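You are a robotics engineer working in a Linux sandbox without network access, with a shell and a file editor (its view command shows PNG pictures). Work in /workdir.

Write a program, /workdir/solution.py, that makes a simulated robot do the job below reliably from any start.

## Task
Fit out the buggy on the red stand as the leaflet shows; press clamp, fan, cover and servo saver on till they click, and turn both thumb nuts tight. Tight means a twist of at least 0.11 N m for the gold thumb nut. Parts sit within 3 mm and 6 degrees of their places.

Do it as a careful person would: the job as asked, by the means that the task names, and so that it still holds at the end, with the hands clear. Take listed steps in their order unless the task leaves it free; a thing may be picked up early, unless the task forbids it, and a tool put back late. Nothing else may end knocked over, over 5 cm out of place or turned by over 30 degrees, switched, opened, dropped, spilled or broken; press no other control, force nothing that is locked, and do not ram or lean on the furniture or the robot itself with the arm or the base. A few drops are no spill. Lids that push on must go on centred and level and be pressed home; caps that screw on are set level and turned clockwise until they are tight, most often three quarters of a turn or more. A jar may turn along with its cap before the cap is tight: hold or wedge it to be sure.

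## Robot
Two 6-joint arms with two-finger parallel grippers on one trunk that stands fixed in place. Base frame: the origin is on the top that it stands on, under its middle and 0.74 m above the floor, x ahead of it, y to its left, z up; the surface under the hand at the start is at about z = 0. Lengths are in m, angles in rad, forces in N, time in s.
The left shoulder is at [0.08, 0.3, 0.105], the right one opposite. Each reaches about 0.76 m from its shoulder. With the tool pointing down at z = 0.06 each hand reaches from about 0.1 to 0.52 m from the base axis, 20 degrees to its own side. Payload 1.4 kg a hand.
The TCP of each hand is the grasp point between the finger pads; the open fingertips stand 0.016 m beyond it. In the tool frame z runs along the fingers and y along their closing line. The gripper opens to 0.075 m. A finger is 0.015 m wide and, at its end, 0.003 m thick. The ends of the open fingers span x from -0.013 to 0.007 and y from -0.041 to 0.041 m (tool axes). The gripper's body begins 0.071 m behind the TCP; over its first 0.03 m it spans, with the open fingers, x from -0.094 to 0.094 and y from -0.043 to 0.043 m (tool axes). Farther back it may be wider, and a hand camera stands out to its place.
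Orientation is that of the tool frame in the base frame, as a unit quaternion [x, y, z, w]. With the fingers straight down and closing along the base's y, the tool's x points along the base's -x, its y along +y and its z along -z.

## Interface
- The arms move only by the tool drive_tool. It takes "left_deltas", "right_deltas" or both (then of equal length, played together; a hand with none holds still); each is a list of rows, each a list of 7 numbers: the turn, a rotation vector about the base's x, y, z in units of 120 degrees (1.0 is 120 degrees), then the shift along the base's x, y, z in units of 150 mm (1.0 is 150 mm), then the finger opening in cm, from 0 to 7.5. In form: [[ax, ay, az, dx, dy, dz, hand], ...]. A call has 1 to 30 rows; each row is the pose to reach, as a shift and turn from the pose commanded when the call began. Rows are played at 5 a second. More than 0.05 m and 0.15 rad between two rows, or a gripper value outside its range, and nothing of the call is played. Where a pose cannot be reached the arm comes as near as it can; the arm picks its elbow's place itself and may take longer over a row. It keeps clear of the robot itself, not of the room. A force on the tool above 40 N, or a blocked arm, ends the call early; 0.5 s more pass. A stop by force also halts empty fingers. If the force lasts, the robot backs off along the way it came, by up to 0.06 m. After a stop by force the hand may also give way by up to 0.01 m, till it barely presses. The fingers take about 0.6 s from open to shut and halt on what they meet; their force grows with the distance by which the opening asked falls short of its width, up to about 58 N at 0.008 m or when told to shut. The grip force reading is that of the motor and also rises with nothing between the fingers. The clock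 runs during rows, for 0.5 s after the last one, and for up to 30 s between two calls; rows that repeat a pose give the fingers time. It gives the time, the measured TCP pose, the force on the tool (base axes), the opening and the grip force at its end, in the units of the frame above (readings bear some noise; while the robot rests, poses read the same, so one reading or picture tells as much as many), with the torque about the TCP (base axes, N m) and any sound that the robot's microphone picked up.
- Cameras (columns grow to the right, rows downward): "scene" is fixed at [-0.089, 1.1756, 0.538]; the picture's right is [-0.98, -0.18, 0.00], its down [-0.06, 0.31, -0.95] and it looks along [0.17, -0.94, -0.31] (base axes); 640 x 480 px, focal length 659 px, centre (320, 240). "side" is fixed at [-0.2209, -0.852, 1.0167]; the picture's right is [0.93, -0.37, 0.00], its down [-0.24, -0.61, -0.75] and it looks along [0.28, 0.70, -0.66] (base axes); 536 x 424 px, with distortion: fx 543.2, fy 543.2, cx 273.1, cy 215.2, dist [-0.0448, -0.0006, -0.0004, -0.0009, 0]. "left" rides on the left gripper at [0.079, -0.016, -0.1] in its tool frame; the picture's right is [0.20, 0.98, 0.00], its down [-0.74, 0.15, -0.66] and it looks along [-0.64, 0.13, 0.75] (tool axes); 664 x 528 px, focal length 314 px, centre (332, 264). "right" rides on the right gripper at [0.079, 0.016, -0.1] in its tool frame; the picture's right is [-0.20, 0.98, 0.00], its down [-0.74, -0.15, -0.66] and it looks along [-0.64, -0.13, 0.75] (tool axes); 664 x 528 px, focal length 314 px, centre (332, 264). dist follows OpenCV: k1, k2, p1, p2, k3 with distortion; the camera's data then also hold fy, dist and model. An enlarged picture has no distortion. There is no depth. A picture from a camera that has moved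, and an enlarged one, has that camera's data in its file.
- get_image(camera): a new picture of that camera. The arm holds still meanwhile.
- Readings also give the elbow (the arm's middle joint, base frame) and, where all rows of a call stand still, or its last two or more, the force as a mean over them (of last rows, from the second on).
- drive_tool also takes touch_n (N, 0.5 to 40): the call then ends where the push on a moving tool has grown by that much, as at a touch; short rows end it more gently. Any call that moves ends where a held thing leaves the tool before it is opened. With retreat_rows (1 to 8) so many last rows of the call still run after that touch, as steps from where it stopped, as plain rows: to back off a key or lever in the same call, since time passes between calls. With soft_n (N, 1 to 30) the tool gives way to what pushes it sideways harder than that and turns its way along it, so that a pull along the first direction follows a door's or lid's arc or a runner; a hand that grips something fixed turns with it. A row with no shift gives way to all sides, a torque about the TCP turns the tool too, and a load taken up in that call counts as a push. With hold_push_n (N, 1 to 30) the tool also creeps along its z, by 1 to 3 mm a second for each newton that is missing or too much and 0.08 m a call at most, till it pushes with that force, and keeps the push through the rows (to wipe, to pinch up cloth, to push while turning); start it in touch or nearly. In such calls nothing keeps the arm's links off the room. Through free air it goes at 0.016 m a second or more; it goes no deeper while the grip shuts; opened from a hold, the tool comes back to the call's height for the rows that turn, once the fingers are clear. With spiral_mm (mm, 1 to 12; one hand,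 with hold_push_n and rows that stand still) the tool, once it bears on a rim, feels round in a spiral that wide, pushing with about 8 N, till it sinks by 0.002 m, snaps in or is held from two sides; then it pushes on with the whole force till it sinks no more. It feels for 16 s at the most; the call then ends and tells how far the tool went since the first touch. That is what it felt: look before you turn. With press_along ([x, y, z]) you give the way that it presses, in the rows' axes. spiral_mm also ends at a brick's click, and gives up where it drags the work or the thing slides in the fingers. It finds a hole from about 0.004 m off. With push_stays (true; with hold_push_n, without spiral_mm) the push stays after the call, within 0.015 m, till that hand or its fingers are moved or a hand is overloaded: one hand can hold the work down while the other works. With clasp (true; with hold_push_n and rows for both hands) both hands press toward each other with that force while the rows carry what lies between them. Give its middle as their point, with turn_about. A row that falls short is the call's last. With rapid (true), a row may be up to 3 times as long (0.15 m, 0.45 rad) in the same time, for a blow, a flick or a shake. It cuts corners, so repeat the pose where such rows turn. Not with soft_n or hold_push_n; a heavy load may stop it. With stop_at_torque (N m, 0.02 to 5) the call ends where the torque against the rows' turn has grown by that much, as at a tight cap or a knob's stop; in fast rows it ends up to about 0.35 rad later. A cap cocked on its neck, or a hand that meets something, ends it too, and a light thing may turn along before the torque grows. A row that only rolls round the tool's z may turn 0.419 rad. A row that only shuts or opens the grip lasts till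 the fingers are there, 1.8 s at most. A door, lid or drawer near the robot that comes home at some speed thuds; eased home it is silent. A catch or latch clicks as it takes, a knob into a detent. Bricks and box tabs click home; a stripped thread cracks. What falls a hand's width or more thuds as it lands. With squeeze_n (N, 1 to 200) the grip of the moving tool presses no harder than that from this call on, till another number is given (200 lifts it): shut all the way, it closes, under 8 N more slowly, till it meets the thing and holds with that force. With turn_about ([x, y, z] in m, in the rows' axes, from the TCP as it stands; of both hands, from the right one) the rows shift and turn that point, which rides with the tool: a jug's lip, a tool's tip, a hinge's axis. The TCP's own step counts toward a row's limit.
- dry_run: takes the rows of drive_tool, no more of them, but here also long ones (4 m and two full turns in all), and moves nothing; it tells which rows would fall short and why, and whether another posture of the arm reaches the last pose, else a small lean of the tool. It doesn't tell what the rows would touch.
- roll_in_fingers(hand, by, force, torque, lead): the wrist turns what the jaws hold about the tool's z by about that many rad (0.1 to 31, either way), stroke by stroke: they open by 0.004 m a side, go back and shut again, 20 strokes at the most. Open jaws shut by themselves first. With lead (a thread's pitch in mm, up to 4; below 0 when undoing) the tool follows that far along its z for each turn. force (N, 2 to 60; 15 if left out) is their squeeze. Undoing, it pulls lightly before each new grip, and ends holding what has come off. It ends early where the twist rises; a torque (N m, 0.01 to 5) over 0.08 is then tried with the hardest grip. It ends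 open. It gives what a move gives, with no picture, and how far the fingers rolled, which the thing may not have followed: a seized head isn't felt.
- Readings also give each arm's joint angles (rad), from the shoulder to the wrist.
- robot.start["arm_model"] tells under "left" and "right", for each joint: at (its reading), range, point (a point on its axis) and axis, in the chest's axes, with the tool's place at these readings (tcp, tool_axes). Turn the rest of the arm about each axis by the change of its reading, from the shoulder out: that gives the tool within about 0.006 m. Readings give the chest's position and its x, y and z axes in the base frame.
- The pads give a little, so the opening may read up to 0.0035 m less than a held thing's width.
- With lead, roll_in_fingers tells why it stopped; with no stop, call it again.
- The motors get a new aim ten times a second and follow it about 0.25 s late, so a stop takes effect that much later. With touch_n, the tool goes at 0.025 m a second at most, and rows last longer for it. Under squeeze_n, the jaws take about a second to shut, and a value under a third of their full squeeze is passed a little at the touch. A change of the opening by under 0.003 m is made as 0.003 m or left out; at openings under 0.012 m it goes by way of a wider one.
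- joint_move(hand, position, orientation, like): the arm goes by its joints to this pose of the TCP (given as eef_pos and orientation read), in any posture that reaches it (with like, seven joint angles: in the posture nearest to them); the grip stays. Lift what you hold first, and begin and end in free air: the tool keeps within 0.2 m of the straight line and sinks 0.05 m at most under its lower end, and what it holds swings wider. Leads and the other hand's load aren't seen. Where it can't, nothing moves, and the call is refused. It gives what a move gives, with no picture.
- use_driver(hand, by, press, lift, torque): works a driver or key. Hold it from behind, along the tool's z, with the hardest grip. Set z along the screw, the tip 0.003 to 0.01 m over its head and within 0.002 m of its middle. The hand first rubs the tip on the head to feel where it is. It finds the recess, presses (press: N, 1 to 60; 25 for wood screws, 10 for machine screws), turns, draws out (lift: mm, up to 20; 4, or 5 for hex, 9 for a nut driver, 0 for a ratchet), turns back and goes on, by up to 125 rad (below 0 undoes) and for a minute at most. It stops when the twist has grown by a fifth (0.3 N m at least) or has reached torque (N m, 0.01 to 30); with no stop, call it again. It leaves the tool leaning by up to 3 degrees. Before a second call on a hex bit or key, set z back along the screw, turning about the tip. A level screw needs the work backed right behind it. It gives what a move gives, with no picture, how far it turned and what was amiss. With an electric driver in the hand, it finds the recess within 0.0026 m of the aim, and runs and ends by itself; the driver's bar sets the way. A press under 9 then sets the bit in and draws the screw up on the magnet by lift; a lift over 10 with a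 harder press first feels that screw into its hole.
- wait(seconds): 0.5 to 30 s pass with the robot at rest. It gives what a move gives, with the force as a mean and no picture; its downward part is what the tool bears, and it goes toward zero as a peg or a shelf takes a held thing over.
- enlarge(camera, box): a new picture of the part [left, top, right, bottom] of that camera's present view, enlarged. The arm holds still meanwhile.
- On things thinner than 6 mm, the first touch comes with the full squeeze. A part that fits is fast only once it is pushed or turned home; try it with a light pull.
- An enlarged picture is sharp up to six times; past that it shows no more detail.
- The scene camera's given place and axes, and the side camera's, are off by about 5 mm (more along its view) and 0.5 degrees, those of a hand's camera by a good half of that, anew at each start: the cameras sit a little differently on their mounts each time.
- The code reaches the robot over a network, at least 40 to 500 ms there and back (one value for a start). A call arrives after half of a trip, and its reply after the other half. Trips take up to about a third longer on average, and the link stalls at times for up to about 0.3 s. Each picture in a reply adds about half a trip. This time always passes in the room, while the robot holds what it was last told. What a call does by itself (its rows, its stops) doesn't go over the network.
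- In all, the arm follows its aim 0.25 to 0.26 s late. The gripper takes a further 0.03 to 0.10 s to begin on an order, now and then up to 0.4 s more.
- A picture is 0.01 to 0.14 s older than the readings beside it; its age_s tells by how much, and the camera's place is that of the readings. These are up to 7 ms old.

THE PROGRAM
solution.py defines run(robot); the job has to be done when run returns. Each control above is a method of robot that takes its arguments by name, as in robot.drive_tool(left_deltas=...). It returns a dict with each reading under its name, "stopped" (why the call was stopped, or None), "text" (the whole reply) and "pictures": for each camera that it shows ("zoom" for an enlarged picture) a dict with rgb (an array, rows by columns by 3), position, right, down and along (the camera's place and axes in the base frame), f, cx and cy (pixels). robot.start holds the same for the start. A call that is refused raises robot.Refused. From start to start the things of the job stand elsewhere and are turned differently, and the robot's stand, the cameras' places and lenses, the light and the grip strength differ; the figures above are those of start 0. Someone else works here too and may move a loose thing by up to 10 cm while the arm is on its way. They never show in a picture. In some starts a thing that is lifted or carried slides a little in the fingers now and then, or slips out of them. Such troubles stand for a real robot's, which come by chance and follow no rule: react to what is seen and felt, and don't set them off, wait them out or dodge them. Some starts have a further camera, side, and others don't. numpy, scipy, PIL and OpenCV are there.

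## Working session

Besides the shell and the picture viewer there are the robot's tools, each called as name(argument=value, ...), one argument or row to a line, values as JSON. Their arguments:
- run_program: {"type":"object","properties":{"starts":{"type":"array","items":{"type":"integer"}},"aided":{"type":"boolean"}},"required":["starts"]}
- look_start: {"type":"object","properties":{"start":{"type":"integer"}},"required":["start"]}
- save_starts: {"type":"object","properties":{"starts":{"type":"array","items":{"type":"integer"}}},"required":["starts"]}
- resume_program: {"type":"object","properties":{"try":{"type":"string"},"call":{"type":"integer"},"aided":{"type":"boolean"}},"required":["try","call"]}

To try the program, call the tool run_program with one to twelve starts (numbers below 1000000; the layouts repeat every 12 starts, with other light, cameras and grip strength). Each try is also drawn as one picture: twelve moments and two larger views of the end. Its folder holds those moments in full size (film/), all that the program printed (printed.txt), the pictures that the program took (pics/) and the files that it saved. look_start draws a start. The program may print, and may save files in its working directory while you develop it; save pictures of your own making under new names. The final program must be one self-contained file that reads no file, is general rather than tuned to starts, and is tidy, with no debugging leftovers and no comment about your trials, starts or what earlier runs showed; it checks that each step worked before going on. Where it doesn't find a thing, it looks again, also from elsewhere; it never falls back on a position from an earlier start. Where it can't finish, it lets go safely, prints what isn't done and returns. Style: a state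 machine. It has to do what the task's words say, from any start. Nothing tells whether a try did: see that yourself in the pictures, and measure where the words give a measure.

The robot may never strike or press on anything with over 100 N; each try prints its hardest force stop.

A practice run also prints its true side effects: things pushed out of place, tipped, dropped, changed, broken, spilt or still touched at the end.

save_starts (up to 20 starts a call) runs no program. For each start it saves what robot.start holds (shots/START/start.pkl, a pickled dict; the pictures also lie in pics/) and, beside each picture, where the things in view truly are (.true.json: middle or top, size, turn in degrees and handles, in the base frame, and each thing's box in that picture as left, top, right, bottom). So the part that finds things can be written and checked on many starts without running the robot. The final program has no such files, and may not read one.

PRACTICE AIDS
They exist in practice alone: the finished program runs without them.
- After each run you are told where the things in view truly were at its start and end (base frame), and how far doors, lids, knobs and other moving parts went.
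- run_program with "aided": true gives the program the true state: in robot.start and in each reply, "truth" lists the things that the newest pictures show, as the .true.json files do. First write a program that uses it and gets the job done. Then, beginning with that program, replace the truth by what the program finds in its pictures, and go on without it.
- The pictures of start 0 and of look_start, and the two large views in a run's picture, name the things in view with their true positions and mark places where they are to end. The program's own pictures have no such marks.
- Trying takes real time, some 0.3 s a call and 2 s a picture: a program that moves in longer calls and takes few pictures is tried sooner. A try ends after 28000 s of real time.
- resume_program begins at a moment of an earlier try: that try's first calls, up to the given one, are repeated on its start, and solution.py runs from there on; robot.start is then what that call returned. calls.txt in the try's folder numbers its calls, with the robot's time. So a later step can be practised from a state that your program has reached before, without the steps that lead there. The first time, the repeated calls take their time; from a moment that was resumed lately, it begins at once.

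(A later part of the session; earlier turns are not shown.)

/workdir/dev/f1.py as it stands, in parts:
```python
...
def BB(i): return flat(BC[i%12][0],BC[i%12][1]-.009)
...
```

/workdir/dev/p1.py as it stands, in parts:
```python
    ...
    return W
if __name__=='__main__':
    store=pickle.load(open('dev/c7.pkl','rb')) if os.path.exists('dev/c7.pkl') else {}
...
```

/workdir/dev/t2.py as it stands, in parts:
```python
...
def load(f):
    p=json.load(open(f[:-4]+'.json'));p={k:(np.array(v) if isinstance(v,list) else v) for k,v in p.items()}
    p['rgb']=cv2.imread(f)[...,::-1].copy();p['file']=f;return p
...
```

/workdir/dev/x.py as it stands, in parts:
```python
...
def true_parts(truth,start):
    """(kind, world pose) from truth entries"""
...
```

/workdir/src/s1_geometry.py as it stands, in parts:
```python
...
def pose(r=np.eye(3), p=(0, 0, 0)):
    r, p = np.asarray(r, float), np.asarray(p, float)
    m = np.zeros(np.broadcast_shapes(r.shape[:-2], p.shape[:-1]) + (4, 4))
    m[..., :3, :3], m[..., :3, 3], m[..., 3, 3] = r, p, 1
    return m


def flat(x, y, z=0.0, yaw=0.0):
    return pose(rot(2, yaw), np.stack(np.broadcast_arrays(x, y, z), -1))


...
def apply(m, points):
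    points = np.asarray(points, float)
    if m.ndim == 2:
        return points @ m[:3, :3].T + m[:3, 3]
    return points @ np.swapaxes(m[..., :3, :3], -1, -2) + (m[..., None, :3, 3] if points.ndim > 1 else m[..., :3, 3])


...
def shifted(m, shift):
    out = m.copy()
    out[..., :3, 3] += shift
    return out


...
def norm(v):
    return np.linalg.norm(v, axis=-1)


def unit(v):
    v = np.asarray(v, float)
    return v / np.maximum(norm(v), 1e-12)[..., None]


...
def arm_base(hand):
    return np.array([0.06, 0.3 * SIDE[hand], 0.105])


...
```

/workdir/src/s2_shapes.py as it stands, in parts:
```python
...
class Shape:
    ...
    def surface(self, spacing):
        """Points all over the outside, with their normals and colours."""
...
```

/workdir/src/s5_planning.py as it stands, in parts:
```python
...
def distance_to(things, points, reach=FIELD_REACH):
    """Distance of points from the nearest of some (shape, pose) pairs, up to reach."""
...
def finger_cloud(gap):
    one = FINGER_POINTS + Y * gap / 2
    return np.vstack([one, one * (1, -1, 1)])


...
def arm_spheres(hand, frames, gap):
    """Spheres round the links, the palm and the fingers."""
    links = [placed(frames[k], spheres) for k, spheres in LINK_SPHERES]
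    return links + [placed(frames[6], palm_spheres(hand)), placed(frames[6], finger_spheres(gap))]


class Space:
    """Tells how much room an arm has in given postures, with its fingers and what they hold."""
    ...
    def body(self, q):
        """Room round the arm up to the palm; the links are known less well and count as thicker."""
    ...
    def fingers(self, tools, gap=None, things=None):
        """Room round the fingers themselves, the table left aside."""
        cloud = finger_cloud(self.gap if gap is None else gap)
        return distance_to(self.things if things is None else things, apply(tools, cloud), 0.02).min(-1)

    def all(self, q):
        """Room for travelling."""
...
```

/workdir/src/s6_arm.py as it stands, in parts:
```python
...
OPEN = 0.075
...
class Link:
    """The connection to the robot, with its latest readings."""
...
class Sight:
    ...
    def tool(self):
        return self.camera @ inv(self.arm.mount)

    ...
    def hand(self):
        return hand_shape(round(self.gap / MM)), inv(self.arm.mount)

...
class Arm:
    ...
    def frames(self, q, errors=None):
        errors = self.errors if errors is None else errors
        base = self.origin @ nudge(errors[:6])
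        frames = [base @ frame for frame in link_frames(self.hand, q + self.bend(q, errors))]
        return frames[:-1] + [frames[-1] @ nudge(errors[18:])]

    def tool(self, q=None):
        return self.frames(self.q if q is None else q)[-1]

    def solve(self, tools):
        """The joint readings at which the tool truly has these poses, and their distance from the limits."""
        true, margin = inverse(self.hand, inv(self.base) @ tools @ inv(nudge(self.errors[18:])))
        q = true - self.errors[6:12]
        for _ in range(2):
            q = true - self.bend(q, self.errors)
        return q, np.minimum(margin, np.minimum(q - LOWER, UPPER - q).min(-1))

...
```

```bash
cd /workdir; cat runs/010_start7/out.txt | sed 's/  */ /g'
```

```text
mount 0.6741559904206166
left 0 0.89 [ 1.1 5. -0.7 12.8 -7.4 -33.7]
left 1 0.89 [-0.6 0.7 0.2 0. 3.4 -4.5]
left 2 0.79 [-2.2 3. 0.6 7.4 8.2 3.6]
left 3 0.74 [-2.1 0.2 -0.5 5.3 4.8 -4.1]
left 4 0.78 [ 0.7 -1.5 0.9 -6.2 2.7 8.3]
left 5 0.85 [ 0.2 -0.5 -1. 2.8 -0.2 1.1]
0 0 err [ 1. -0.2 0.2] want [12.1 -5.9 7. -5.7 2.1 15.7] miss [-0.7 -5.6 6.3 -2.8 -1. 3.8] d [ 3.3 -19.6 13.3 -9.8 9. 8.8] F [2.3 0.7 0.5]
0 1 err [0. 0.7 0.5] want [-0.7 -5.6 6.3 -2.8 -1. 3.8] miss [ 2.7 3.7 -1.2 1.3 7.4 -3.4] d [ 6.7 -11.3 6.8 -7.1 -3.1 3.5] F [2.4 0.3 1.4]
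0 2 err [-0.5 0.8 -0.7] want [ 2.7 3.7 -1.2 1.3 7.4 -3.4] miss [-5.8 -3.7 -0. -2. -2.9 1.7] d [ 3.4 11.2 -6.6 4.2 10.3 -3.1] F [-1.7 -0.1 -0.1]
0 3 err [ 0. 0.6 -0.5] want [-5.8 -3.7 -0. -2. -2.9 1.7] miss [-0.6 -2.5 0.1 -0. 1.9 -3.2] d [ -2.3 -17.5 -6.5 -8.8 -6.4 2.8] F [ 1.2 -0.3 -0.2]
0 4 err [ 0.2 -0.7 0.8] want [-0.6 -2.5 0.1 -0. 1.9 -3.2] miss [ 0.3 3. 0.7 0. -2.3 5.6] d [ -1.4 -13.3 -5.9 -8.8 10.4 -0. ] F [-0.4 0.2 -0.8]
1 0 err [-1.7 1.9 -2.5] want [-36.6 71.4 -71.1 3. -2.3 -31.3] miss [-6. -5.1 -6.5 -0. 0.2 -7.2] d [ -8. 8.2 -13.1 5.2 -8.2 -10. ] F [-2.1 0.6 -1.2]
1 1 err [ 0. -0.8 0.2] want [-6. -5.1 -6.5 -0. 0.2 -7.2] miss [ 2.7 1.7 -0.8 1.1 0.4 4.7] d [ -2.4 -15.6 -10.6 6.3 -8. -1.7] F [ 2.3 0.3 -0.1]
1 2 err [-0.4 0.3 0.2] want [ 2.7 1.7 -0.8 1.1 0.4 4.7] miss [-1. 0.9 -0.1 -1.5 0.2 -0.2] d [ 3.3 12.4 -10. 11.3 -8.2 5.7] F [-0.5 -0.3 -0.5]
1 3 err [-0.1 -0.4 -0.9] want [-1. 0.9 -0.1 -1.5 0.2 -0.2] miss [ 2.5 -5.8 1.6 -2.1 0.6 -2.3] d [-1.7 6.8 -8.2 -4. -7.9 3.6] F [-3. -0.1 -1.6]
1 4 err [0.2 0.7 0.7] want [ 2.5 -5.8 1.6 -2.1 0.6 -2.3] miss [-1.9 4.8 -1.6 2.1 1.5 -0. ] d [ 3.1 -13.6 3.2 -0.8 -7. -4.2] F [ 3.3 -0.3 0.8]
2 0 err [ 1.3 -1.7 2.3] want [ 19.6 -55.2 48.6 12.3 1.5 21.5] miss [ 2.8 4.2 6.4 -1.3 -4.2 7.2] d [ 6.9 -11.7 10.4 10.8 7.4 13. ] F [ 0.7 -0.2 1. ]
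2 1 err [ 0.5 0.3 -1.3] want [ 2.8 4.2 6.4 -1.3 -4.2 7.2] miss [-0.7 -7.1 1.1 0.7 0.4 -2.7] d [ 4.8 7.1 8.3 -1.8 -10.1 6.7] F [-0.5 0. -0.1]
2 2 err [-0.2 0.6 -0. ] want [-0.7 -7.1 1.1 0.7 0.4 -2.7] miss [-1.6 2.9 -2.6 2. 1.6 0.5] d [ 3.9 -14.5 5.1 -0.5 -8.9 -1.5] F [ 1.6 -0.8 -0.6]
2 3 err [-1.1 -0.9 -0.7] want [-1.6 2.9 -2.6 2. 1.6 0.5] miss [ 3.8 -1.1 -2.4 -1.7 0.1 0.4] d [ 0.9 11. -9.9 10.1 9.8 -1.6] F [-1.4 0.4 0.5]
2 4 err [-0.1 0.1 0.4] want [ 3.8 -1.1 -2.4 -1.7 0.1 0.4] miss [-1.6 4.8 -2.5 2.2 -1.4 0.5] d [ 5.5 -11.7 -11. -0.8 8.3 -1.5] F [ 0.6 0.5 -1.2]
3 0 err [-0.2 1.7 1.2] want [ 38.1 -77.4 74.4 7.9 -1.3 40.2] miss [-5.1 8.1 -1.6 1.2 1.8 -6.8] d [ 1.1 -6. 2.8 13.3 -9.1 1.5] F [ 0.8 -0.2 -0.6]
3 1 err [-1. -0.7 -1. ] want [-5.1 8.1 -1.6 1.2 1.8 -6.8] miss [ 1.2 -6. -0. -4.2 -2.6 0. ] d [ -3.2 12. -10.4 8.5 7.4 -5.1] F [-1.4 0.8 -1.3]
3 2 err [0.2 0.5 0.5] want [ 1.2 -6. -0. -4.2 -2.6 0. ] miss [-1.1 2.9 -0.2 0.9 2.6 4. ] d [ 3.2 -10.2 -10.5 -2.5 -8.7 -1.2] F [ 0.2 0.2 -0.2]
3 3 err [-0.1 -0.7 -1.2] want [-1.1 2.9 -0.2 0.9 2.6 4. ] miss [ 1. -8.1 1.6 -2.1 -2.5 2. ] d [-3.3 8.3 -8.7 9. 7.5 6.9] F [-1.3 1. -0.4]
3 4 err [0.3 1.6 0.9] want [ 1. -8.1 1.6 -2.1 -2.5 2. ] miss [-3.8 4.8 0.1 1.4 4.4 -2. ] d [ 0.4 -10.9 4.6 -2.6 -6.9 3.9] F [3.4 0.1 0.6]
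4 0 err [-3.6 -1.6 -1.5] want [-32.9 72.5 -54.1 -12.5 4.3 -31.1] miss [ 7. 1.1 -9.3 -4.3 0.4 3.9] d [ 1.3 15.8 -18.8 -7.6 11.3 -1.2] F [-2.6 0.1 -0.7]
4 1 err [-0.6 0. -0.7] want [ 7. 1.1 -9.3 -4.3 0.4 3.9] miss [ 0.1 -5.8 1.8 -4.3 1. 2.7] d [ 5.9 9.4 -12.4 -9.8 12. 9.5] F [-1.3 -0.4 -1.4]
4 2 err [0.5 0.5 1.8] want [ 0.1 -5.8 1.8 -4.3 1. 2.7] miss [-5.3 7.5 1.1 0.8 -5.1 -3. ] d [ 0.5 -8.2 1.8 -5.6 6. 5.2] F [ 2.2 -0.6 0.9]
4 3 err [ 0.1 0.2 -1.4] want [-5.3 7.5 1.1 0.8 -5.1 -3. ] miss [ 1.6 -8.6 1.7 -1.4 3.9 3. ] d [-3.3 7.5 3.5 6.6 -7.5 -0.3] F [-0.1 1. 1.4]
4 4 err [ 0.1 -0.3 0.4] want [ 1.6 -8.6 1.7 -1.4 3.9 3. ] miss [-1.5 0.3 1.2 -0.9 -5. -3. ] d [ 2.4 -15.9 3.9 -7.6 5.6 5.1] F [ 0.3 -1.3 -0.9]
5 0 err [ 0.9 0.6 -0.9] want [-63. 2.6 8. -10.2 -5.1 -64.5] miss [ 1.4 -8.9 4.5 -1.3 4.3 -6.7] d [ -3.4 3.1 8.2 -9.1 -7.6 -10. ] F [-0.4 0. 0.9]
5 1 err [0.9 0.3 0.6] want [ 1.4 -8.9 4.5 -1.3 4.3 -6.7] miss [-4. 1. 2. 1.5 -3.2 0.5] d [ -0.1 -19.5 8. -6.9 7.1 -6.2] F [1.6 0. 0.8]
5 2 err [ 0.1 -0.1 0.6] want [-4. 1. 2. 1.5 -3.2 0.5] miss [ 0.9 1.5 1.2 -0.8 0.7 0.3] d [ -5.2 9.5 8.2 5.5 -10.7 -6.4] F [0.1 0.3 0.3]
5 3 err [ 0.1 0.9 -2.2] want [ 0.9 1.5 1.2 -0.8 0.7 0.3] miss [-2. -4.4 -5. 5.9 3.9 5.5] d [ 0.3 4.6 3. -2.2 -7.5 -1.2] F [0.1 0.7 0.7]
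5 4 err [-0.5 -0.5 0.1] want [-2. -4.4 -5. 5.9 3.9 5.5] miss [ 1.4 3.2 -2.5 0.7 -0.7 2.3] d [ -5.3 -18. -11. 9.5 8.3 5.9] F [-0.2 -0.2 -1.4]
6 0 err [ 0.7 -0.3 1. ] want [ 47.5 -4. -18.6 24.1 -0.6 48.5] miss [ 1.9 4.4 0.7 2.1 0.2 -2.5] d [ 3.9 -15.2 -9. 11.3 9.1 2.3] F [-1.3 -0.6 -0.9]
6 1 err [ 1. -0.7 0.5] want [ 1.9 4.4 0.7 2.1 0.2 -2.5] miss [ 2.4 -0.2 2.6 1.5 -0.3 0.7] d [ 5.4 10.4 -7.1 11.7 8.6 -5.8] F [-1. -0.4 0.3]
6 2 err [-0.5 -0.4 -0.7] want [ 2.4 -0.2 2.6 1.5 -0.3 0.7] miss [ 0.5 -5.1 1.1 -3.2 -1.3 0.7] d [ 4.5 5.5 5.7 8.1 7.6 -5.8] F [-1.9 -0.4 0. ]
6 3 err [0. 0.9 1.2] want [ 0.5 -5.1 1.1 -3.2 -1.3 0.7] miss [-1. 6.7 -1. 1.1 4.1 0.6] d [ 2.9 -10.8 4.2 -3.2 -7.3 -5.9] F [ 2.9 -0.3 1.1]
6 4 err [-0.5 -0.8 0.1] want [-1. 6.7 -1. 1.1 4.1 0.6] miss [ 2. -0.6 0.4 -2.3 -1. 4.6] d [-2.4 13.3 -8.9 7.9 9.7 -1.9] F [-0.7 0.1 -0.4]
7 0 err [ 0.8 0.4 -0.5] want [ 6.2 -29.4 -39.3 66.3 -1. 8.7] miss [ 0.6 1.3 -2.3 5.8 4.4 3.6] d [ 5.2 -13.1 -11.4 14.8 -5.3 7.5] F [-0.1 0.3 -1. ]
7 1 err [ 1.1 -0.9 -0.2] want [ 0.6 1.3 -2.3 5.8 4.4 3.6] miss [-0.4 -3.1 2.5 1.9 -5.3 1.8] d [ 4.2 11.1 -7.8 13.8 7.2 7.5] F [-0.4 -0.4 0.6]
7 2 err [-0.4 0.6 0.8] want [-0.4 -3.1 2.5 1.9 -5.3 1.8] miss [-1.4 2.2 1.3 -2.8 1. -2. ] d [ 3.1 -13.1 6.2 10.1 -9.2 4.6] F [ 2.5 -0.8 0.9]
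7 3 err [ 0.1 -0.7 -0.7] want [-1.4 2.2 1.3 -2.8 1. -2. ] miss [ 1.2 -5.2 1.4 -1.2 -3. -0.3] d [-2.3 8.6 6.9 -3.7 7.3 -4.7] F [-1.2 0. -0.4]
7 4 err [-0.2 1.4 0.1] want [ 1.2 -5.2 1.4 -1.2 -3. -0.3] miss [-3.3 -0.4 0.5 -1.7 4.4 1.6] d [ 1.8 -17.3 7.1 -4.8 -6.7 -2.8] F [ 0.5 -0.3 -1.2]
8 0 err [-1.4 -0. -1. ] want [ 6.4 51.5 23.1 -76.5 4.4 11.4] miss [-0.9 -2.3 -2.8 -2.6 -3. -5.5] d [ 2.5 8.6 4.8 -6.7 8. 0.8] F [-0.3 0.3 1.1]
8 1 err [-1.3 0. -0.4] want [-0.9 -2.3 -2.8 -2.6 -3. -5.5] miss [ 1.6 -0. -2.5 -2.6 2.3 -0.6] d [ -3.4 -18.2 -10.3 -8. -8.2 -7. ] F [-0.1 1. -0.9]
8 2 err [-1. -0.6 0.9] want [ 1.6 -0. -2.5 -2.6 2.3 -0.6] miss [-1.1 5.4 -1.7 -2.4 -4.9 2.5] d [ 2.7 -12.9 -10.5 -8.8 5.8 -4. ] F [ 0.7 -0.3 0. ]
8 3 err [-0.3 0.5 0.2] want [-1.1 5.4 -1.7 -2.4 -4.9 2.5] miss [-0.5 1.2 -0.5 -0.9 2.4 -0.6] d [ -5.3 13.7 -10.4 -8.3 -9.4 4. ] F [-1.7 -1.2 0.6]
8 4 err [-0.1 -0.9 -1. ] want [-0.5 1.2 -0.5 -0.9 2.4 -0.6] miss [ 3.9 -6.9 1.9 -2.4 -0.9 -2.5] d [ -0.9 6.1 -7.9 -10.2 8.5 2.1] F [-1.1 0.1 -0.3]
9 0 err [0.8 0.5 0.2] want [-54.2 -56.8 -21.2 70.5 -1. -60.6] miss [-0.5 7.6 -4.7 8.7 2.2 -2.6] d [ -3.8 -10.8 -13.7 13.9 -8.8 -8.3] F [ 0.3 0.8 -0.7]
9 1 err [ 0.4 -0.3 -0.4] want [-0.5 7.6 -4.7 8.7 2.2 -2.6] miss [-0.4 -1.6 -0.1 1.6 -0.8 4.4] d [ -3.8 11.9 -11.4 11.1 9.3 -2.6] F [-1.3 0.3 -1.1]
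9 2 err [0. 0.2 0.4] want [-0.4 -1.6 -0.1 1.6 -0.8 4.4] miss [0.3 2.1 0.1 0. 1.7 0.5] d [ -3.1 -13.3 -11.3 10.3 -8.7 5.7] F [-0.8 0.5 -0.9]
9 3 err [ 0.5 -0.6 -0.3] want [0.3 2.1 0.1 0. 1.7 0.5] miss [ 0.8 -7.2 5.1 -3.5 -1.8 0.6] d [-2.5 6.5 -6.3 6.8 8.7 5.8] F [-1.8 0.4 -0.7]
9 4 err [1.2 1. 1.8] want [ 0.8 -7.2 5.1 -3.5 -1.8 0.6] miss [-3.2 5.5 3.6 1.2 2. 0.4] d [ 1.2 -12.4 6.2 -4.2 -8.4 5.6] F [1.9 1. 1. ]
10 0 err [-0.9 -0.9 0.9] want [ 37. 42.2 37.6 -69.4 2.1 40.6] miss [ 3.1 -0. 3. -7. 0. 3.7] d [ 5.9 12.8 7.4 -11.8 10.6 9.1] F [ 1.3 -1.1 0.9]
10 1 err [-0.5 -0.9 0.1] want [ 3.1 -0. 3. -7. 0. 3.7] miss [ 3.1 -1.8 1.5 -3.7 0.1 3.6] d [ 7.4 11.1 7.5 -12. 10.7 10.9] F [-0.1 0.5 1.2]
10 2 err [-0.3 -0.2 0.4] want [ 3.1 -1.8 1.5 -3.7 0.1 3.6] miss [-0.3 2.3 -0.5 -0.8 -2.7 -4.4] d [ 5.1 -12.9 6.2 -10.9 7.9 3.9] F [ 0.6 -0.4 1.2]
10 3 err [-0.3 0.4 -2.3] want [-0.3 2.3 -0.5 -0.8 -2.7 -4.4] miss [-1.6 -6.7 -3.7 3. -0.2 -1.3] d [ 3.8 7.3 3. -7.2 -10.9 -5.2] F [-0.4 0.3 0.2]
10 4 err [ 0.1 -0.1 0.5] want [-1.6 -6.7 -3.7 3. -0.2 -1.3] miss [ 3.2 0.3 1.7 -1.6 3.9 0.7] d [ 0.5 -17. -5.8 3.5 -6.8 -3.9] F [-1.2 0.1 -1.2]
11 0 err [ 0.1 -1. -2.4] want [ 31.1 36.5 -98.3 62.3 4. 28.5] miss [ 3.1 2. -11. 12.1 0. 5.5] d [ 9.9 12.8 -17.7 16.5 11.2 11.3] F [-2.1 -0.9 -0.2]
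11 1 err [ 1. 0.2 -1.4] want [ 3.1 2. -11. 12.1 0. 5.5] miss [-0.7 -1. -3.9 8.3 0.6 2.4] d [ 7.6 10.8 -16.1 18.7 11.8 10.9] F [-0.4 0. -0.8]
11 2 err [0.1 0. 1.4] want [-0.7 -1. -3.9 8.3 0.6 2.4] miss [-2.2 5. 1.3 -0.6 -4.8 -6.5] d [ 6.2 -11.7 -12.9 13.9 6.4 3.2] F [ 1.1 0.1 -1.8]
11 3 err [-1. 0.7 0.5] want [-2.2 5. 1.3 -0.6 -4.8 -6.5] miss [ 0.2 0.1 1.3 -5.7 3.9 -2.5] d [ 0.2 13.9 1.8 8.8 -7.3 -6. ] F [-1.4 0.4 1. ]
11 4 err [-0.4 -0.9 -1.8] want [ 0.2 0.1 1.3 -5.7 3.9 -2.5] miss [ 1.8 -9. 0.7 -3. -2.8 0.5] d [ 1.8 4.8 2.2 -2.8 8. -4.3] F [-0.5 -0.2 0.1]
press 0 [-0.8 0.4 -0.8] d [-1.5 8.7 0.7 -3.6 -1. -6. ] F [ 0.5 0.8 -0.3] [ 0. 0.04 -0.01] tau [ 0.17 0.08 -0.05 -0.09 -0.13 0.05]
press 1 [-0.6 0.7 -1.4] d [ -2.2 7.7 7.2 -10.6 -0.5 -6.1] F [-0.6 -0.5 0.6] [-0.03 0.04 -0.03] tau [-0.14 -0.06 0.1 0.21 0.11 0.01]
press 2 [-0.4 0.5 -2.5] d [ -1.7 9.4 9.6 -13.2 -0.8 -6.1] F [-0.3 1.1 0.8] [-0.02 0.02 0.02] tau [ 0.26 -0.13 -0.03 0.14 -0.16 0.03]
press 3 [-0.3 0.4 -4.4] d [ -1.5 8.5 10.9 -14.3 -1. -6. ] F [-0.2 0.8 2.1] [-0.04 0.02 -0.02] tau [ 0.16 -0.4 -0.32 0.18 -0.1 0.06]
press 4 [-0.3 0.4 -6.1] d [ -1.6 9.2 11.2 -14.8 -0.9 -5.1] F [-0.2 0.7 1.2] [-0.01 0.04 -0.03] tau [ 0.13 -0.19 -0.12 0.15 -0.11 0.06]
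press 5 [ 0. 0.4 -7.2] d [ -1.7 9.8 14.7 -18.1 -0.9 -5.1] F [1. 0.1 5.3] [-0.04 0.01 -0.01] tau [ 0.02 -1.11 -1.32 0.04 0. 0.02]
press 6 [ 0.1 0.4 -7.2] d [ -1.5 11.8 20.7 -26. -1.1 -5. ] F [0.3 0.4 6.9] [ 0.01 -0.02 -0.01] tau [ 0.08 -1.43 -1.43 0.26 -0.1 0.03]
press 7 [ 0.1 0.5 -7.3] d [ -1.9 14.4 26.3 -33.7 -0.7 -5.1] F [0.6 1.6 9.4] [-0.03 -0.03 0.06] tau [ 0.42 -1.97 -2.01 0.31 -0.26 0.02]
press 8 [ 0.1 0.4 -7.3] d [ -1.7 16.5 32. -41.8 -0.9 -5.1] F [2.4 0.1 9.9] [-0.07 -0.01 -0.01] tau [ 0.02 -2.13 -2.65 -0.09 0.01 0.03]
press 9 [ 0.1 0.4 -7.3] d [ -1.7 19. 37.8 -50.1 -0.9 -5.1] F [ 0.8 0.2 11.5] [-0.09 0.01 -0.01] tau [ 0.04 -2.37 -2.44 0.4 0.02 0.03]
press 10 [ 0.1 0.5 -7.4] d [ -1.9 21.3 43.4 -58.2 -0.7 -5.2] F [ 2.1 0.4 14.8] [-0.03 0.04 0. ] tau [ 0.1 -3.06 -3.45 0.28 -0.09 0.03]
press 11 [ 0.1 0.4 -7.5] d [ -1.7 23.6 49. -66.3 -0.9 -5.1] F [ 2.3 1.5 15.4] [-0.03 -0.02 -0.01] tau [ 0.33 -3.25 -3.67 0.22 -0.27 0.09]
press 12 [ 0.3 0.4 -7.6] d [ -1.7 26.5 54.1 -73.3 -0.9 -5.1] F [ 2. 0.2 16.5] [-0.03 0.02 0.03] tau [ 0.08 -3.43 -3.77 0.37 -0.06 -0.01]
press 13 [ 0.1 0.5 -7.9] d [ -2. 33.8 54.3 -76.3 -0.7 -5.2] F [ 2.6 1.7 18.6] [-0.02 0.05 0.01] tau [ 0.4 -3.85 -4.33 0.35 -0.33 0.08]
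press 14 [ 0.1 0.5 -7.9] d [ -1.5 36.6 59.8 -84.6 -0.4 -5.3] F [ 2.5 1.1 20.6] [-0.04 0.06 0.02] tau [ 0.28 -4.24 -4.68 0.48 -0.21 0.05]
press 15 [ 0.1 0.5 -8. ] d [ -1.5 39.2 65.2 -92.8 -0.4 -5.3] F [ 2.7 0.8 22.2] [-0.05 0.1 -0.03] tau [ 0.16 -4.54 -5.01 0.55 -0.16 0.09]
press 0 [ 0.5 -0.6 0.3] d [ 2.4 2.6 14.1 -12.6 0. -4.4] F [-0.3 -0.1 0.3] [ 0.02 0.01 -0.01] tau [-0.05 -0.06 0.03 0.09 0. 0.02]
press 1 [ 0.9 -0.6 0.1] d [ 2.4 4.1 19.9 -18.4 0. -4.5] F [0.4 0.1 1. ] [ 0. 0. -0.07] tau [-0.03 -0.29 -0.34 -0.07 0.02 0.06]
press 2 [-0.5 -0.4 -2.4] d [ 1.3 5.7 15.5 -19.4 -0.5 -4.4] F [-0.1 -0.4 0.6] [0. 0.02 0.01] tau [-0.11 -0.14 -0.08 0.06 0.09 -0.01]
press 3 [ 0.2 -0.2 -4.6] d [ 0.9 4.6 16.4 -17.4 -0.3 -4.3] F [ 0.6 -0.6 0.1] [-0.04 0.02 -0.04] tau [-0.2 -0.03 -0.17 -0.11 0.15 0.01]
press 4 [ 0.4 -0.3 -5.7] d [ 1.2 6.3 18.1 -19.1 -0.4 -4.5] F [-0.1 0. 0.9] [ 0. 0.05 -0.01] tau [-0.01 -0.19 -0.12 0.1 0.03 0.02]
press 5 [ 1. -0.3 -7.2] d [ 1.2 4.5 22.3 -21.8 -0.4 -4.4] F [0.5 0.4 4. ] [ 0.01 0.04 -0.01] tau [ 0.12 -1.07 -0.99 0.02 0.07 0. ]
press 6 [ 0.9 -0.5 -7.3] d [ 2.1 6.7 27.7 -29.1 0.2 -4.4] F [2.1 0.2 5.8] [ 0.03 0.1 -0.03] tau [ 0.08 -1.57 -1.81 -0.26 0.15 -0.04]
press 7 [ 0.9 -0.7 -7.3] d [ 2.6 8.5 33.3 -36.8 -0.1 -4.4] F [1.5 0.2 8.3] [0.01 0. 0.01] tau [ 0.1 -2.31 -2.27 -0.15 0.26 -0.05]
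press 8 [ 1. -0.4 -7.5] d [ 0.5 10.8 38.1 -43.5 -2. -4.5] F [ 1.5 0.1 10.6] [ 0.01 0.08 -0.03] tau [ 0.03 -2.86 -2.69 -0.01 0.36 -0.01]
press 9 [ 1. -0.7 -7.5] d [ 1.4 12.8 43.6 -51.2 -2.5 -4.5] F [ 1.4 1.6 12.1] [0.01 0.02 0.01] tau [ 0.51 -3.32 -3.06 -0.02 0.17 -0.02]
press 10 [ 1. -0.6 -7.7] d [ -0.7 15.5 47.8 -57.8 -5.5 -4.4] F [ 1.4 1.7 11.5] [ 0.03 0.04 -0.03] tau [ 0.5 -3.14 -2.91 -0.02 0.12 0.02]
press 11 [ 1. -0.6 -7.5] d [ -0.6 20. 51.6 -63.5 -5.6 -6.4] F [ 1.5 1.4 13.1] [ 0.02 0.04 -0.05] tau [ 0.39 -3.57 -3.29 -0. 0.23 0.03]
press 12 [ 0.8 -0.7 -7.5] d [ -1.2 24.3 54.3 -69. -7.3 -6.4] F [ 0.8 2.7 15. ] [ 0.01 0.04 -0.03] tau [ 0.78 -4.05 -3.52 0.19 0.1 0.06]
press 13 [ 0.8 -0.9 -7.6] d [ -0.7 28.6 57.3 -74. -7.5 -6.4] F [ 0.1 1.9 14.8] [-0.04 0.08 -0.02] tau [ 0.54 -3.92 -3.21 0.4 0.26 0.07]
press 14 [ 0.7 -0.8 -7.7] d [ -2.4 38.3 53.8 -72.8 -10.1 -6.4] F [ 0.7 1.2 16.7] [ 0.02 0.08 -0.05] tau [ 0.32 -4.46 -3.84 0.28 0.4 0.06]
press 15 [ 0.8 -1.1 -7.9] d [ -1.4 40.1 59. -80. -10.1 -6.3] F [-0.4 2.2 18.3] [ 0.04 0.06 -0.01] tau [ 0.62 -4.87 -3.88 0.55 0.27 0.08]
```

```bash
cd /workdir
cat > src/s7_grasps.py <<'E'
from s6_arm import *  # DEV

# ----------------------------------------------------------------------------------------------------------------------
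# What is known of the bench, and the choice of grasps
# ----------------------------------------------------------------------------------------------------------------------
TIP = np.array([0.0005, 0, FINGERTIP])
PARKED = {hand: np.array([0.9 * SIDE[hand], -0.3, 1.2, 1.3, 0, 0]) for hand in HANDS}


class Part:
    def __init__(self, kind, where):
        self.kind, self.where, self.seat = kind, where, None

    @property
    def thing(self):
        return self.kind.shape, self.where

    @property
    def middle(self):
        return apply(self.where, self.kind.shape.middle)


class Bench:
    """The arms and all things round them, in the buggy's frame."""

    def __init__(self, arms):
        self.arms, self.parts, self.clutter = arms, [], []

    def things(self, without=None):
        fixed = [(BUGGY, np.eye(4)), (FURNITURE, np.eye(4)), (MAST, self.arms['left'].base)]
        fixed += [(ARM_FOOT, arm.base @ pose(p=arm_base(hand) * (1, 1, 0))) for hand, arm in self.arms.items()]
        return fixed + self.clutter + [part.thing for part in self.parts if part is not without]

    def other(self, arm):
        return next(other for other in self.arms.values() if other is not arm)

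    def space(self, arm, gap=OPEN, without=None, load=None):
        other = self.other(arm)
        spheres = np.vstack(arm_spheres(other.hand, other.frames(other.q), OPEN))
        return Space(arm, self.things(without), spheres, gap, load)

    def planned_space(self, arm, without):
        """The room that an arm will have once the other one is parked."""
        other = self.other(arm)
        spheres = np.vstack(arm_spheres(other.hand, other.frames(PARKED[other.hand]), OPEN))
        return Space(arm, self.things(without), spheres, OPEN)


@functools.cache
def skin(kind):
    """Points all over a part."""
    points = np.vstack([kind.shape.surface(6 * MM)[0], kind.shape.corners])
    return points[np.unique(np.rint(points / (4 * MM)), axis=0, return_index=True)[1]]


@functools.cache
def grasps(kind):
    """All ways to hold a kind of part: the tool's poses in its frame, the widths, and how poor each hold is."""
    most = 138 if len(kind.rests) > 1 else 48
    tilts = np.arange(-most, most + 1, 6) * DEG
    tools, widths, costs = [], [], []
    for axis, width, places in kind.grips:
        for rank, place in enumerate(places):
            spins = kind.alike if kind is NUT else flat(0, 0, 0, np.array([0, np.pi]))
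            for spin in spins:
                r = spin[:3, :3] @ rot(2, np.pi / 2 * (1 - axis)) @ DOWN @ rot(1, tilts)
                tools.append(pose(r, place - r @ TIP))
                widths += [width] * len(tilts)
                costs += [0.25 * (rank > 0) + (norm(place[:2]) / 0.02) ** 2] * len(tilts)
    return np.vstack(tools), np.array(widths), np.array(costs)


def shortage(room, enough):
    """A cost that begins where the room is less than enough and grows as it runs out."""
    return np.where(room > 0, 6 * np.maximum(1 - room / enough, 0) ** 2, np.inf)


def posture_costs(arm, tools):
    """The postures for tool poses, and how awkward they are."""
    q, margin = arm.solve(tools)
    lean = np.arccos(np.clip(-tools[..., 2, 2], -1, 1))
    return q, shortage(margin - 0.02, 0.12) + (lean / 0.5) ** 2


def hold_costs(space, tools, widths, enough):
    """How hard it is to have the hand in these poses, and by how much each finger can then open."""
    q, costs = posture_costs(space.arm, tools)
    plays = np.zeros(len(tools))
    for width in np.unique(widths):
        use = np.nonzero(np.isfinite(costs) & (widths == width))[0]
        if len(use):
            space.gap = min(OPEN, width + 0.012)
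            costs[use] += shortage(space.body(q[use]) - 0.002, 0.012)
            costs[use] += shortage(apply(tools[use], finger_cloud(width))[..., 2].min(-1) - 0.0003, 0.002)
            use = use[np.isfinite(costs[use])]
        if len(use):
            shut, narrow, wide = [space.fingers(tools[use], width + 2 * play) for play in (0, 0.003, 0.007)]
            options = [shortage(np.minimum(shut, narrow) - 0.0005, enough) + 0.7,
                       shortage(np.min([shut, narrow, wide], 0) - 0.0005, enough)]
            costs[use] += np.min(options, 0)
            plays[use] = np.where(options[0] < options[1], 0.003, 0.007)
    return costs, plays


def along(offsets, spacing=0.004):
    """Points on the way from the origin through some others."""
    ends = [np.zeros(3), *offsets]
    return np.vstack([np.linspace(a, b, int(norm(b - a) / spacing) + 2)[1:] for a, b in zip(ends, ends[1:])])


def ways_out(tool, loaded):
    """Ways on which the hand may leave a pose, as offsets from it, the plainest first."""
    back = -tool[:3, 2]
    level = unit(np.cross(tool[:3, 1], Z))
    level = level if level @ back >= 0 else -level
    for height in (0.045, 0.03, 0.07):
        yield [Z * height]
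        if back[2] < 0.99:
            yield [back * height]
    for length in (0.02, 0.04, 0.06, 0.09, 0.13):
        for angle in (0, 25, -25, 50, -50, 75, -75, 110, -110, 180) if loaded else (0, 180):
            slide = rot(2, angle * DEG) @ level * length + Z * 0.003
            yield [Z * 0.003, slide, slide + Z * 0.035]


def way_out(space, tool, gap, load=None, part=None):
    """The best way between a pose and free air, and its cost. The open fingers have to pass the part."""
    space.gap, space.load = gap, None if load is None else np.c_[load, np.zeros(len(load))]
    best = np.inf, None
    for rank, offsets in enumerate(ways_out(tool, load is not None)):
        if 0.04 * rank >= best[0]:
            break
        tools = pose(tool[:3, :3], tool[:3, 3] + along(offsets))
        q, margin = space.arm.solve(tools)
        if margin.min() < 0.02:
            continue
        cost = 0.04 * rank + shortage(space.all(q[-1:])[0] - 0.006, 0.012)
        rooms = (lambda: space.fingers(tools[1:]).min(),
                 lambda: space.body(q).min() / 2,
                 lambda: distance_to(space.things, apply(tools[1:], load), 0.02).min() + 0.001 if part is None
                 else space.fingers(tools, things=[part]).min() + 0.003)
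        for room in rooms:
            if cost < best[0]:
                cost += shortage(room(), 0.005)
        if cost < best[0]:
            best = cost, offsets
    space.load = None
    return best


class Hold:
    """A grasp of a part at one place: with the opening of the fingers, and the ways of the open and the loaded hand."""

    def __init__(self, space, kind, index, where, cost, play, seated=False):
        self.arm, self.where = space.arm, where
        self.grasp, self.width = grasps(kind)[0][index], grasps(kind)[1][index]
        self.gap, self.tool = min(OPEN, self.width + 2 * play), where @ self.grasp
        open_cost, self.open_way = way_out(space, self.tool, self.gap, part=(kind.shape, where))
        self.cost = cost + open_cost
        if np.isfinite(self.cost):
            lift = Z * (kind.entry + 0.003) * seated
            loaded_cost, way = way_out(space, shifted(self.tool, lift), self.width, apply(inv(self.grasp), skin(kind)))
            self.cost += loaded_cost
            self.loaded_way = way and [lift + offset for offset in way]


class Options:
    """The grasps of one arm for a part at any of some places, rated roughly; they are worked out in full on demand."""

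    def __init__(self, space, kind, places, seated=False):
        self.space, self.kind, self.seated, self.holds = space, kind, seated, {}
        tools, widths, costs = grasps(kind)
        if seated:
            places = shifted(places, Z * 0.0015)
        rated = [hold_costs(space, where @ tools, widths, 0.002 if seated else 0.005) for where in places]
        costs, plays = np.array(rated).transpose(1, 0, 2) + [[costs], [0 * costs]]
        best, every = costs.argmin(0), np.arange(len(tools))
        self.places, self.costs, self.plays = places[best], costs[best, every] * (1.5 if seated else 1), plays[best, every]

    def hold(self, index):
        if index not in self.holds:
            self.holds[index] = Hold(self.space, self.kind, index, self.places[index], self.costs[index],
                                     self.plays[index], self.seated)
        return self.holds[index]


def cheapest(rough, exact, tries=12):
    """Works out the choices with the least rough costs till none can be better; `exact` gives a cost and a result."""
    best = np.inf, None
    for count, index in enumerate(np.argsort(rough)[:6 * tries]):
        if rough[index] >= best[0] - 0.3 or count >= tries and best[1] is not None:
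            break
        best = min(best, exact(index), key=lambda choice: choice[0])
    return best
E
cat > dev/g1.py <<'E'
from x import *
from s7_grasps import *
import json
class Fake:
    def __init__(s,st): s.start=st
def truth_of(i):
    T={}
    for f in glob.glob(f'/workdir/shots/{i}/pics/*.true.json'):
        for t in json.load(open(f))['things']:
            if 'size' in t: T[t['name'],tuple(t['centre'])]=t
    return list(T.values())
def bench_of(i):
    st=pickle.load(open(f'/workdir/shots/{i}/start.pkl','rb'));L=Link(Fake(st));A={h:Arm(L,h) for h in HANDS}
    for a in A.values(): a.origin=inv(BB(i))
    b=Bench(A);b.parts=[Part(k,w) for k,w in true_parts(truth_of(i),i)];b.parts.sort(key=lambda p:KIT.index(p.kind));return b
if __name__=='__main__':
  for i in eval(sys.argv[1]):
    b=bench_of(i);nuts=0;print('layout',i)
    for p in b.parts:
        t=time.time();seat=p.kind.seats[nuts if p.kind is NUT else 0];nuts+=p.kind is NUT;line=''
        for h,a in b.arms.items():
            sp=b.planned_space(a,p);pick=Options(sp,p.kind,p.where[None]);put=Options(sp,p.kind,seat@(p.kind.alike if p.kind is not NUT else p.kind.alike[::3]),True)
            c1,h1=cheapest(pick.costs,lambda k:(pick.hold(k).cost,pick.hold(k)));c2,h2=cheapest(put.costs,lambda k:(put.hold(k).cost,put.hold(k)))
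            c3,_=cheapest(pick.costs+put.costs,lambda k:(pick.hold(k).cost+put.hold(k).cost,k))
            line+=f' | {h[0]} pick {c1:4.1f} {np.degrees(np.arccos(-h1.tool[2,2])) if h1 else 0:2.0f}d put {c2:4.1f} both {c3:4.1f}'
        print(f'  {p.kind.name[:8]:8s}',line,f'{time.time()-t:.1f}s',flush=True);p.where=seat
E
python3 dev/g1.py "[0,5]"
```

```text
layout 0
  motor     | l pick  inf  0d put  1.2 both  inf | r pick  0.0  6d put  0.4 both  8.0 2.4s
  clamp     | l pick  inf  0d put  1.1 both  inf | r pick  0.0  0d put  1.0 both  inf 1.9s
  speed co  | l pick  0.0  0d put  0.0 both  0.0 | r pick  inf  0d put  0.1 both  inf 1.8s
  fan       | l pick  1.1 24d put  0.0 both  3.5 | r pick  inf  0d put  0.1 both  inf 2.7s
  receiver  | l pick  inf  0d put  0.0 both  inf | r pick  inf  0d put  0.3 both  inf 0.7s
  cover     | l pick  0.1  0d put  0.0 both  0.1 | r pick  inf  0d put  0.3 both  inf 1.6s
  servo     | l pick  0.0  0d put  0.2 both  0.2 | r pick  0.4  6d put  0.8 both  7.8 6.7s
  servo sa  | l pick  1.0 24d put  0.0 both  2.4 | r pick  inf  0d put  0.7 both  inf 0.2s
  pack      | l pick  inf  0d put  0.0 both  inf | r pick  3.3  6d put  0.1 both  inf 5.3s
  strap     | l pick  0.5 18d put  0.0 both  1.2 | r pick  0.0  0d put  0.1 both  0.1 1.1s
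  thumb nu  | l pick  0.0  0d put  0.0 both  0.0 | r pick  inf  0d put  0.0 both  inf 14.6s
layout 5
  motor     | l pick  0.0  0d put  0.3 both  0.3 | r pick  0.1  0d put  inf both  inf 0.3s
  clamp     | l pick  0.0  0d put  1.0 both  inf | r pick  1.0 24d put  5.4 both  inf 0.9s
  speed co  | l pick  0.0  0d put  0.0 both  0.0 | r pick  inf  0d put  3.5 both  inf 1.3s
  fan       | l pick  0.0  0d put  0.0 both  0.0 | r pick  4.9 42d put 11.1 both  inf 1.3s
  receiver  | l pick  0.0  0d put  0.0 both  0.0 | r pick  inf  0d put  inf both  inf 0.6s
  cover     | l pick  5.3 24d put  0.0 both  inf | r pick  inf  0d put  inf both  inf 1.4s
  servo     | l pick  0.0  0d put  0.2 both  inf | r pick  inf  0d put  inf both  inf 0.3s
  servo sa  | l pick  2.6  6d put  0.0 both  3.0 | r pick  inf  0d put  inf both  inf 0.3s
  pack      | l pick  inf  0d put  0.0 both  inf | r pick  inf  0d put 10.7 both  inf 0.8s
  strap     | l pick  0.1  6d put  0.0 both  0.2 | r pick  0.0  0d put  2.8 both  4.4 0.7s
  thumb nu  | l pick  inf  0d put  0.0 both  inf | r pick  inf  0d put  0.6 both  inf 12.5s
  thumb nu  | l pick  6.1 24d put  0.0 both  7.2 | r pick  inf  0d put  3.7 both  inf 10.5s
```

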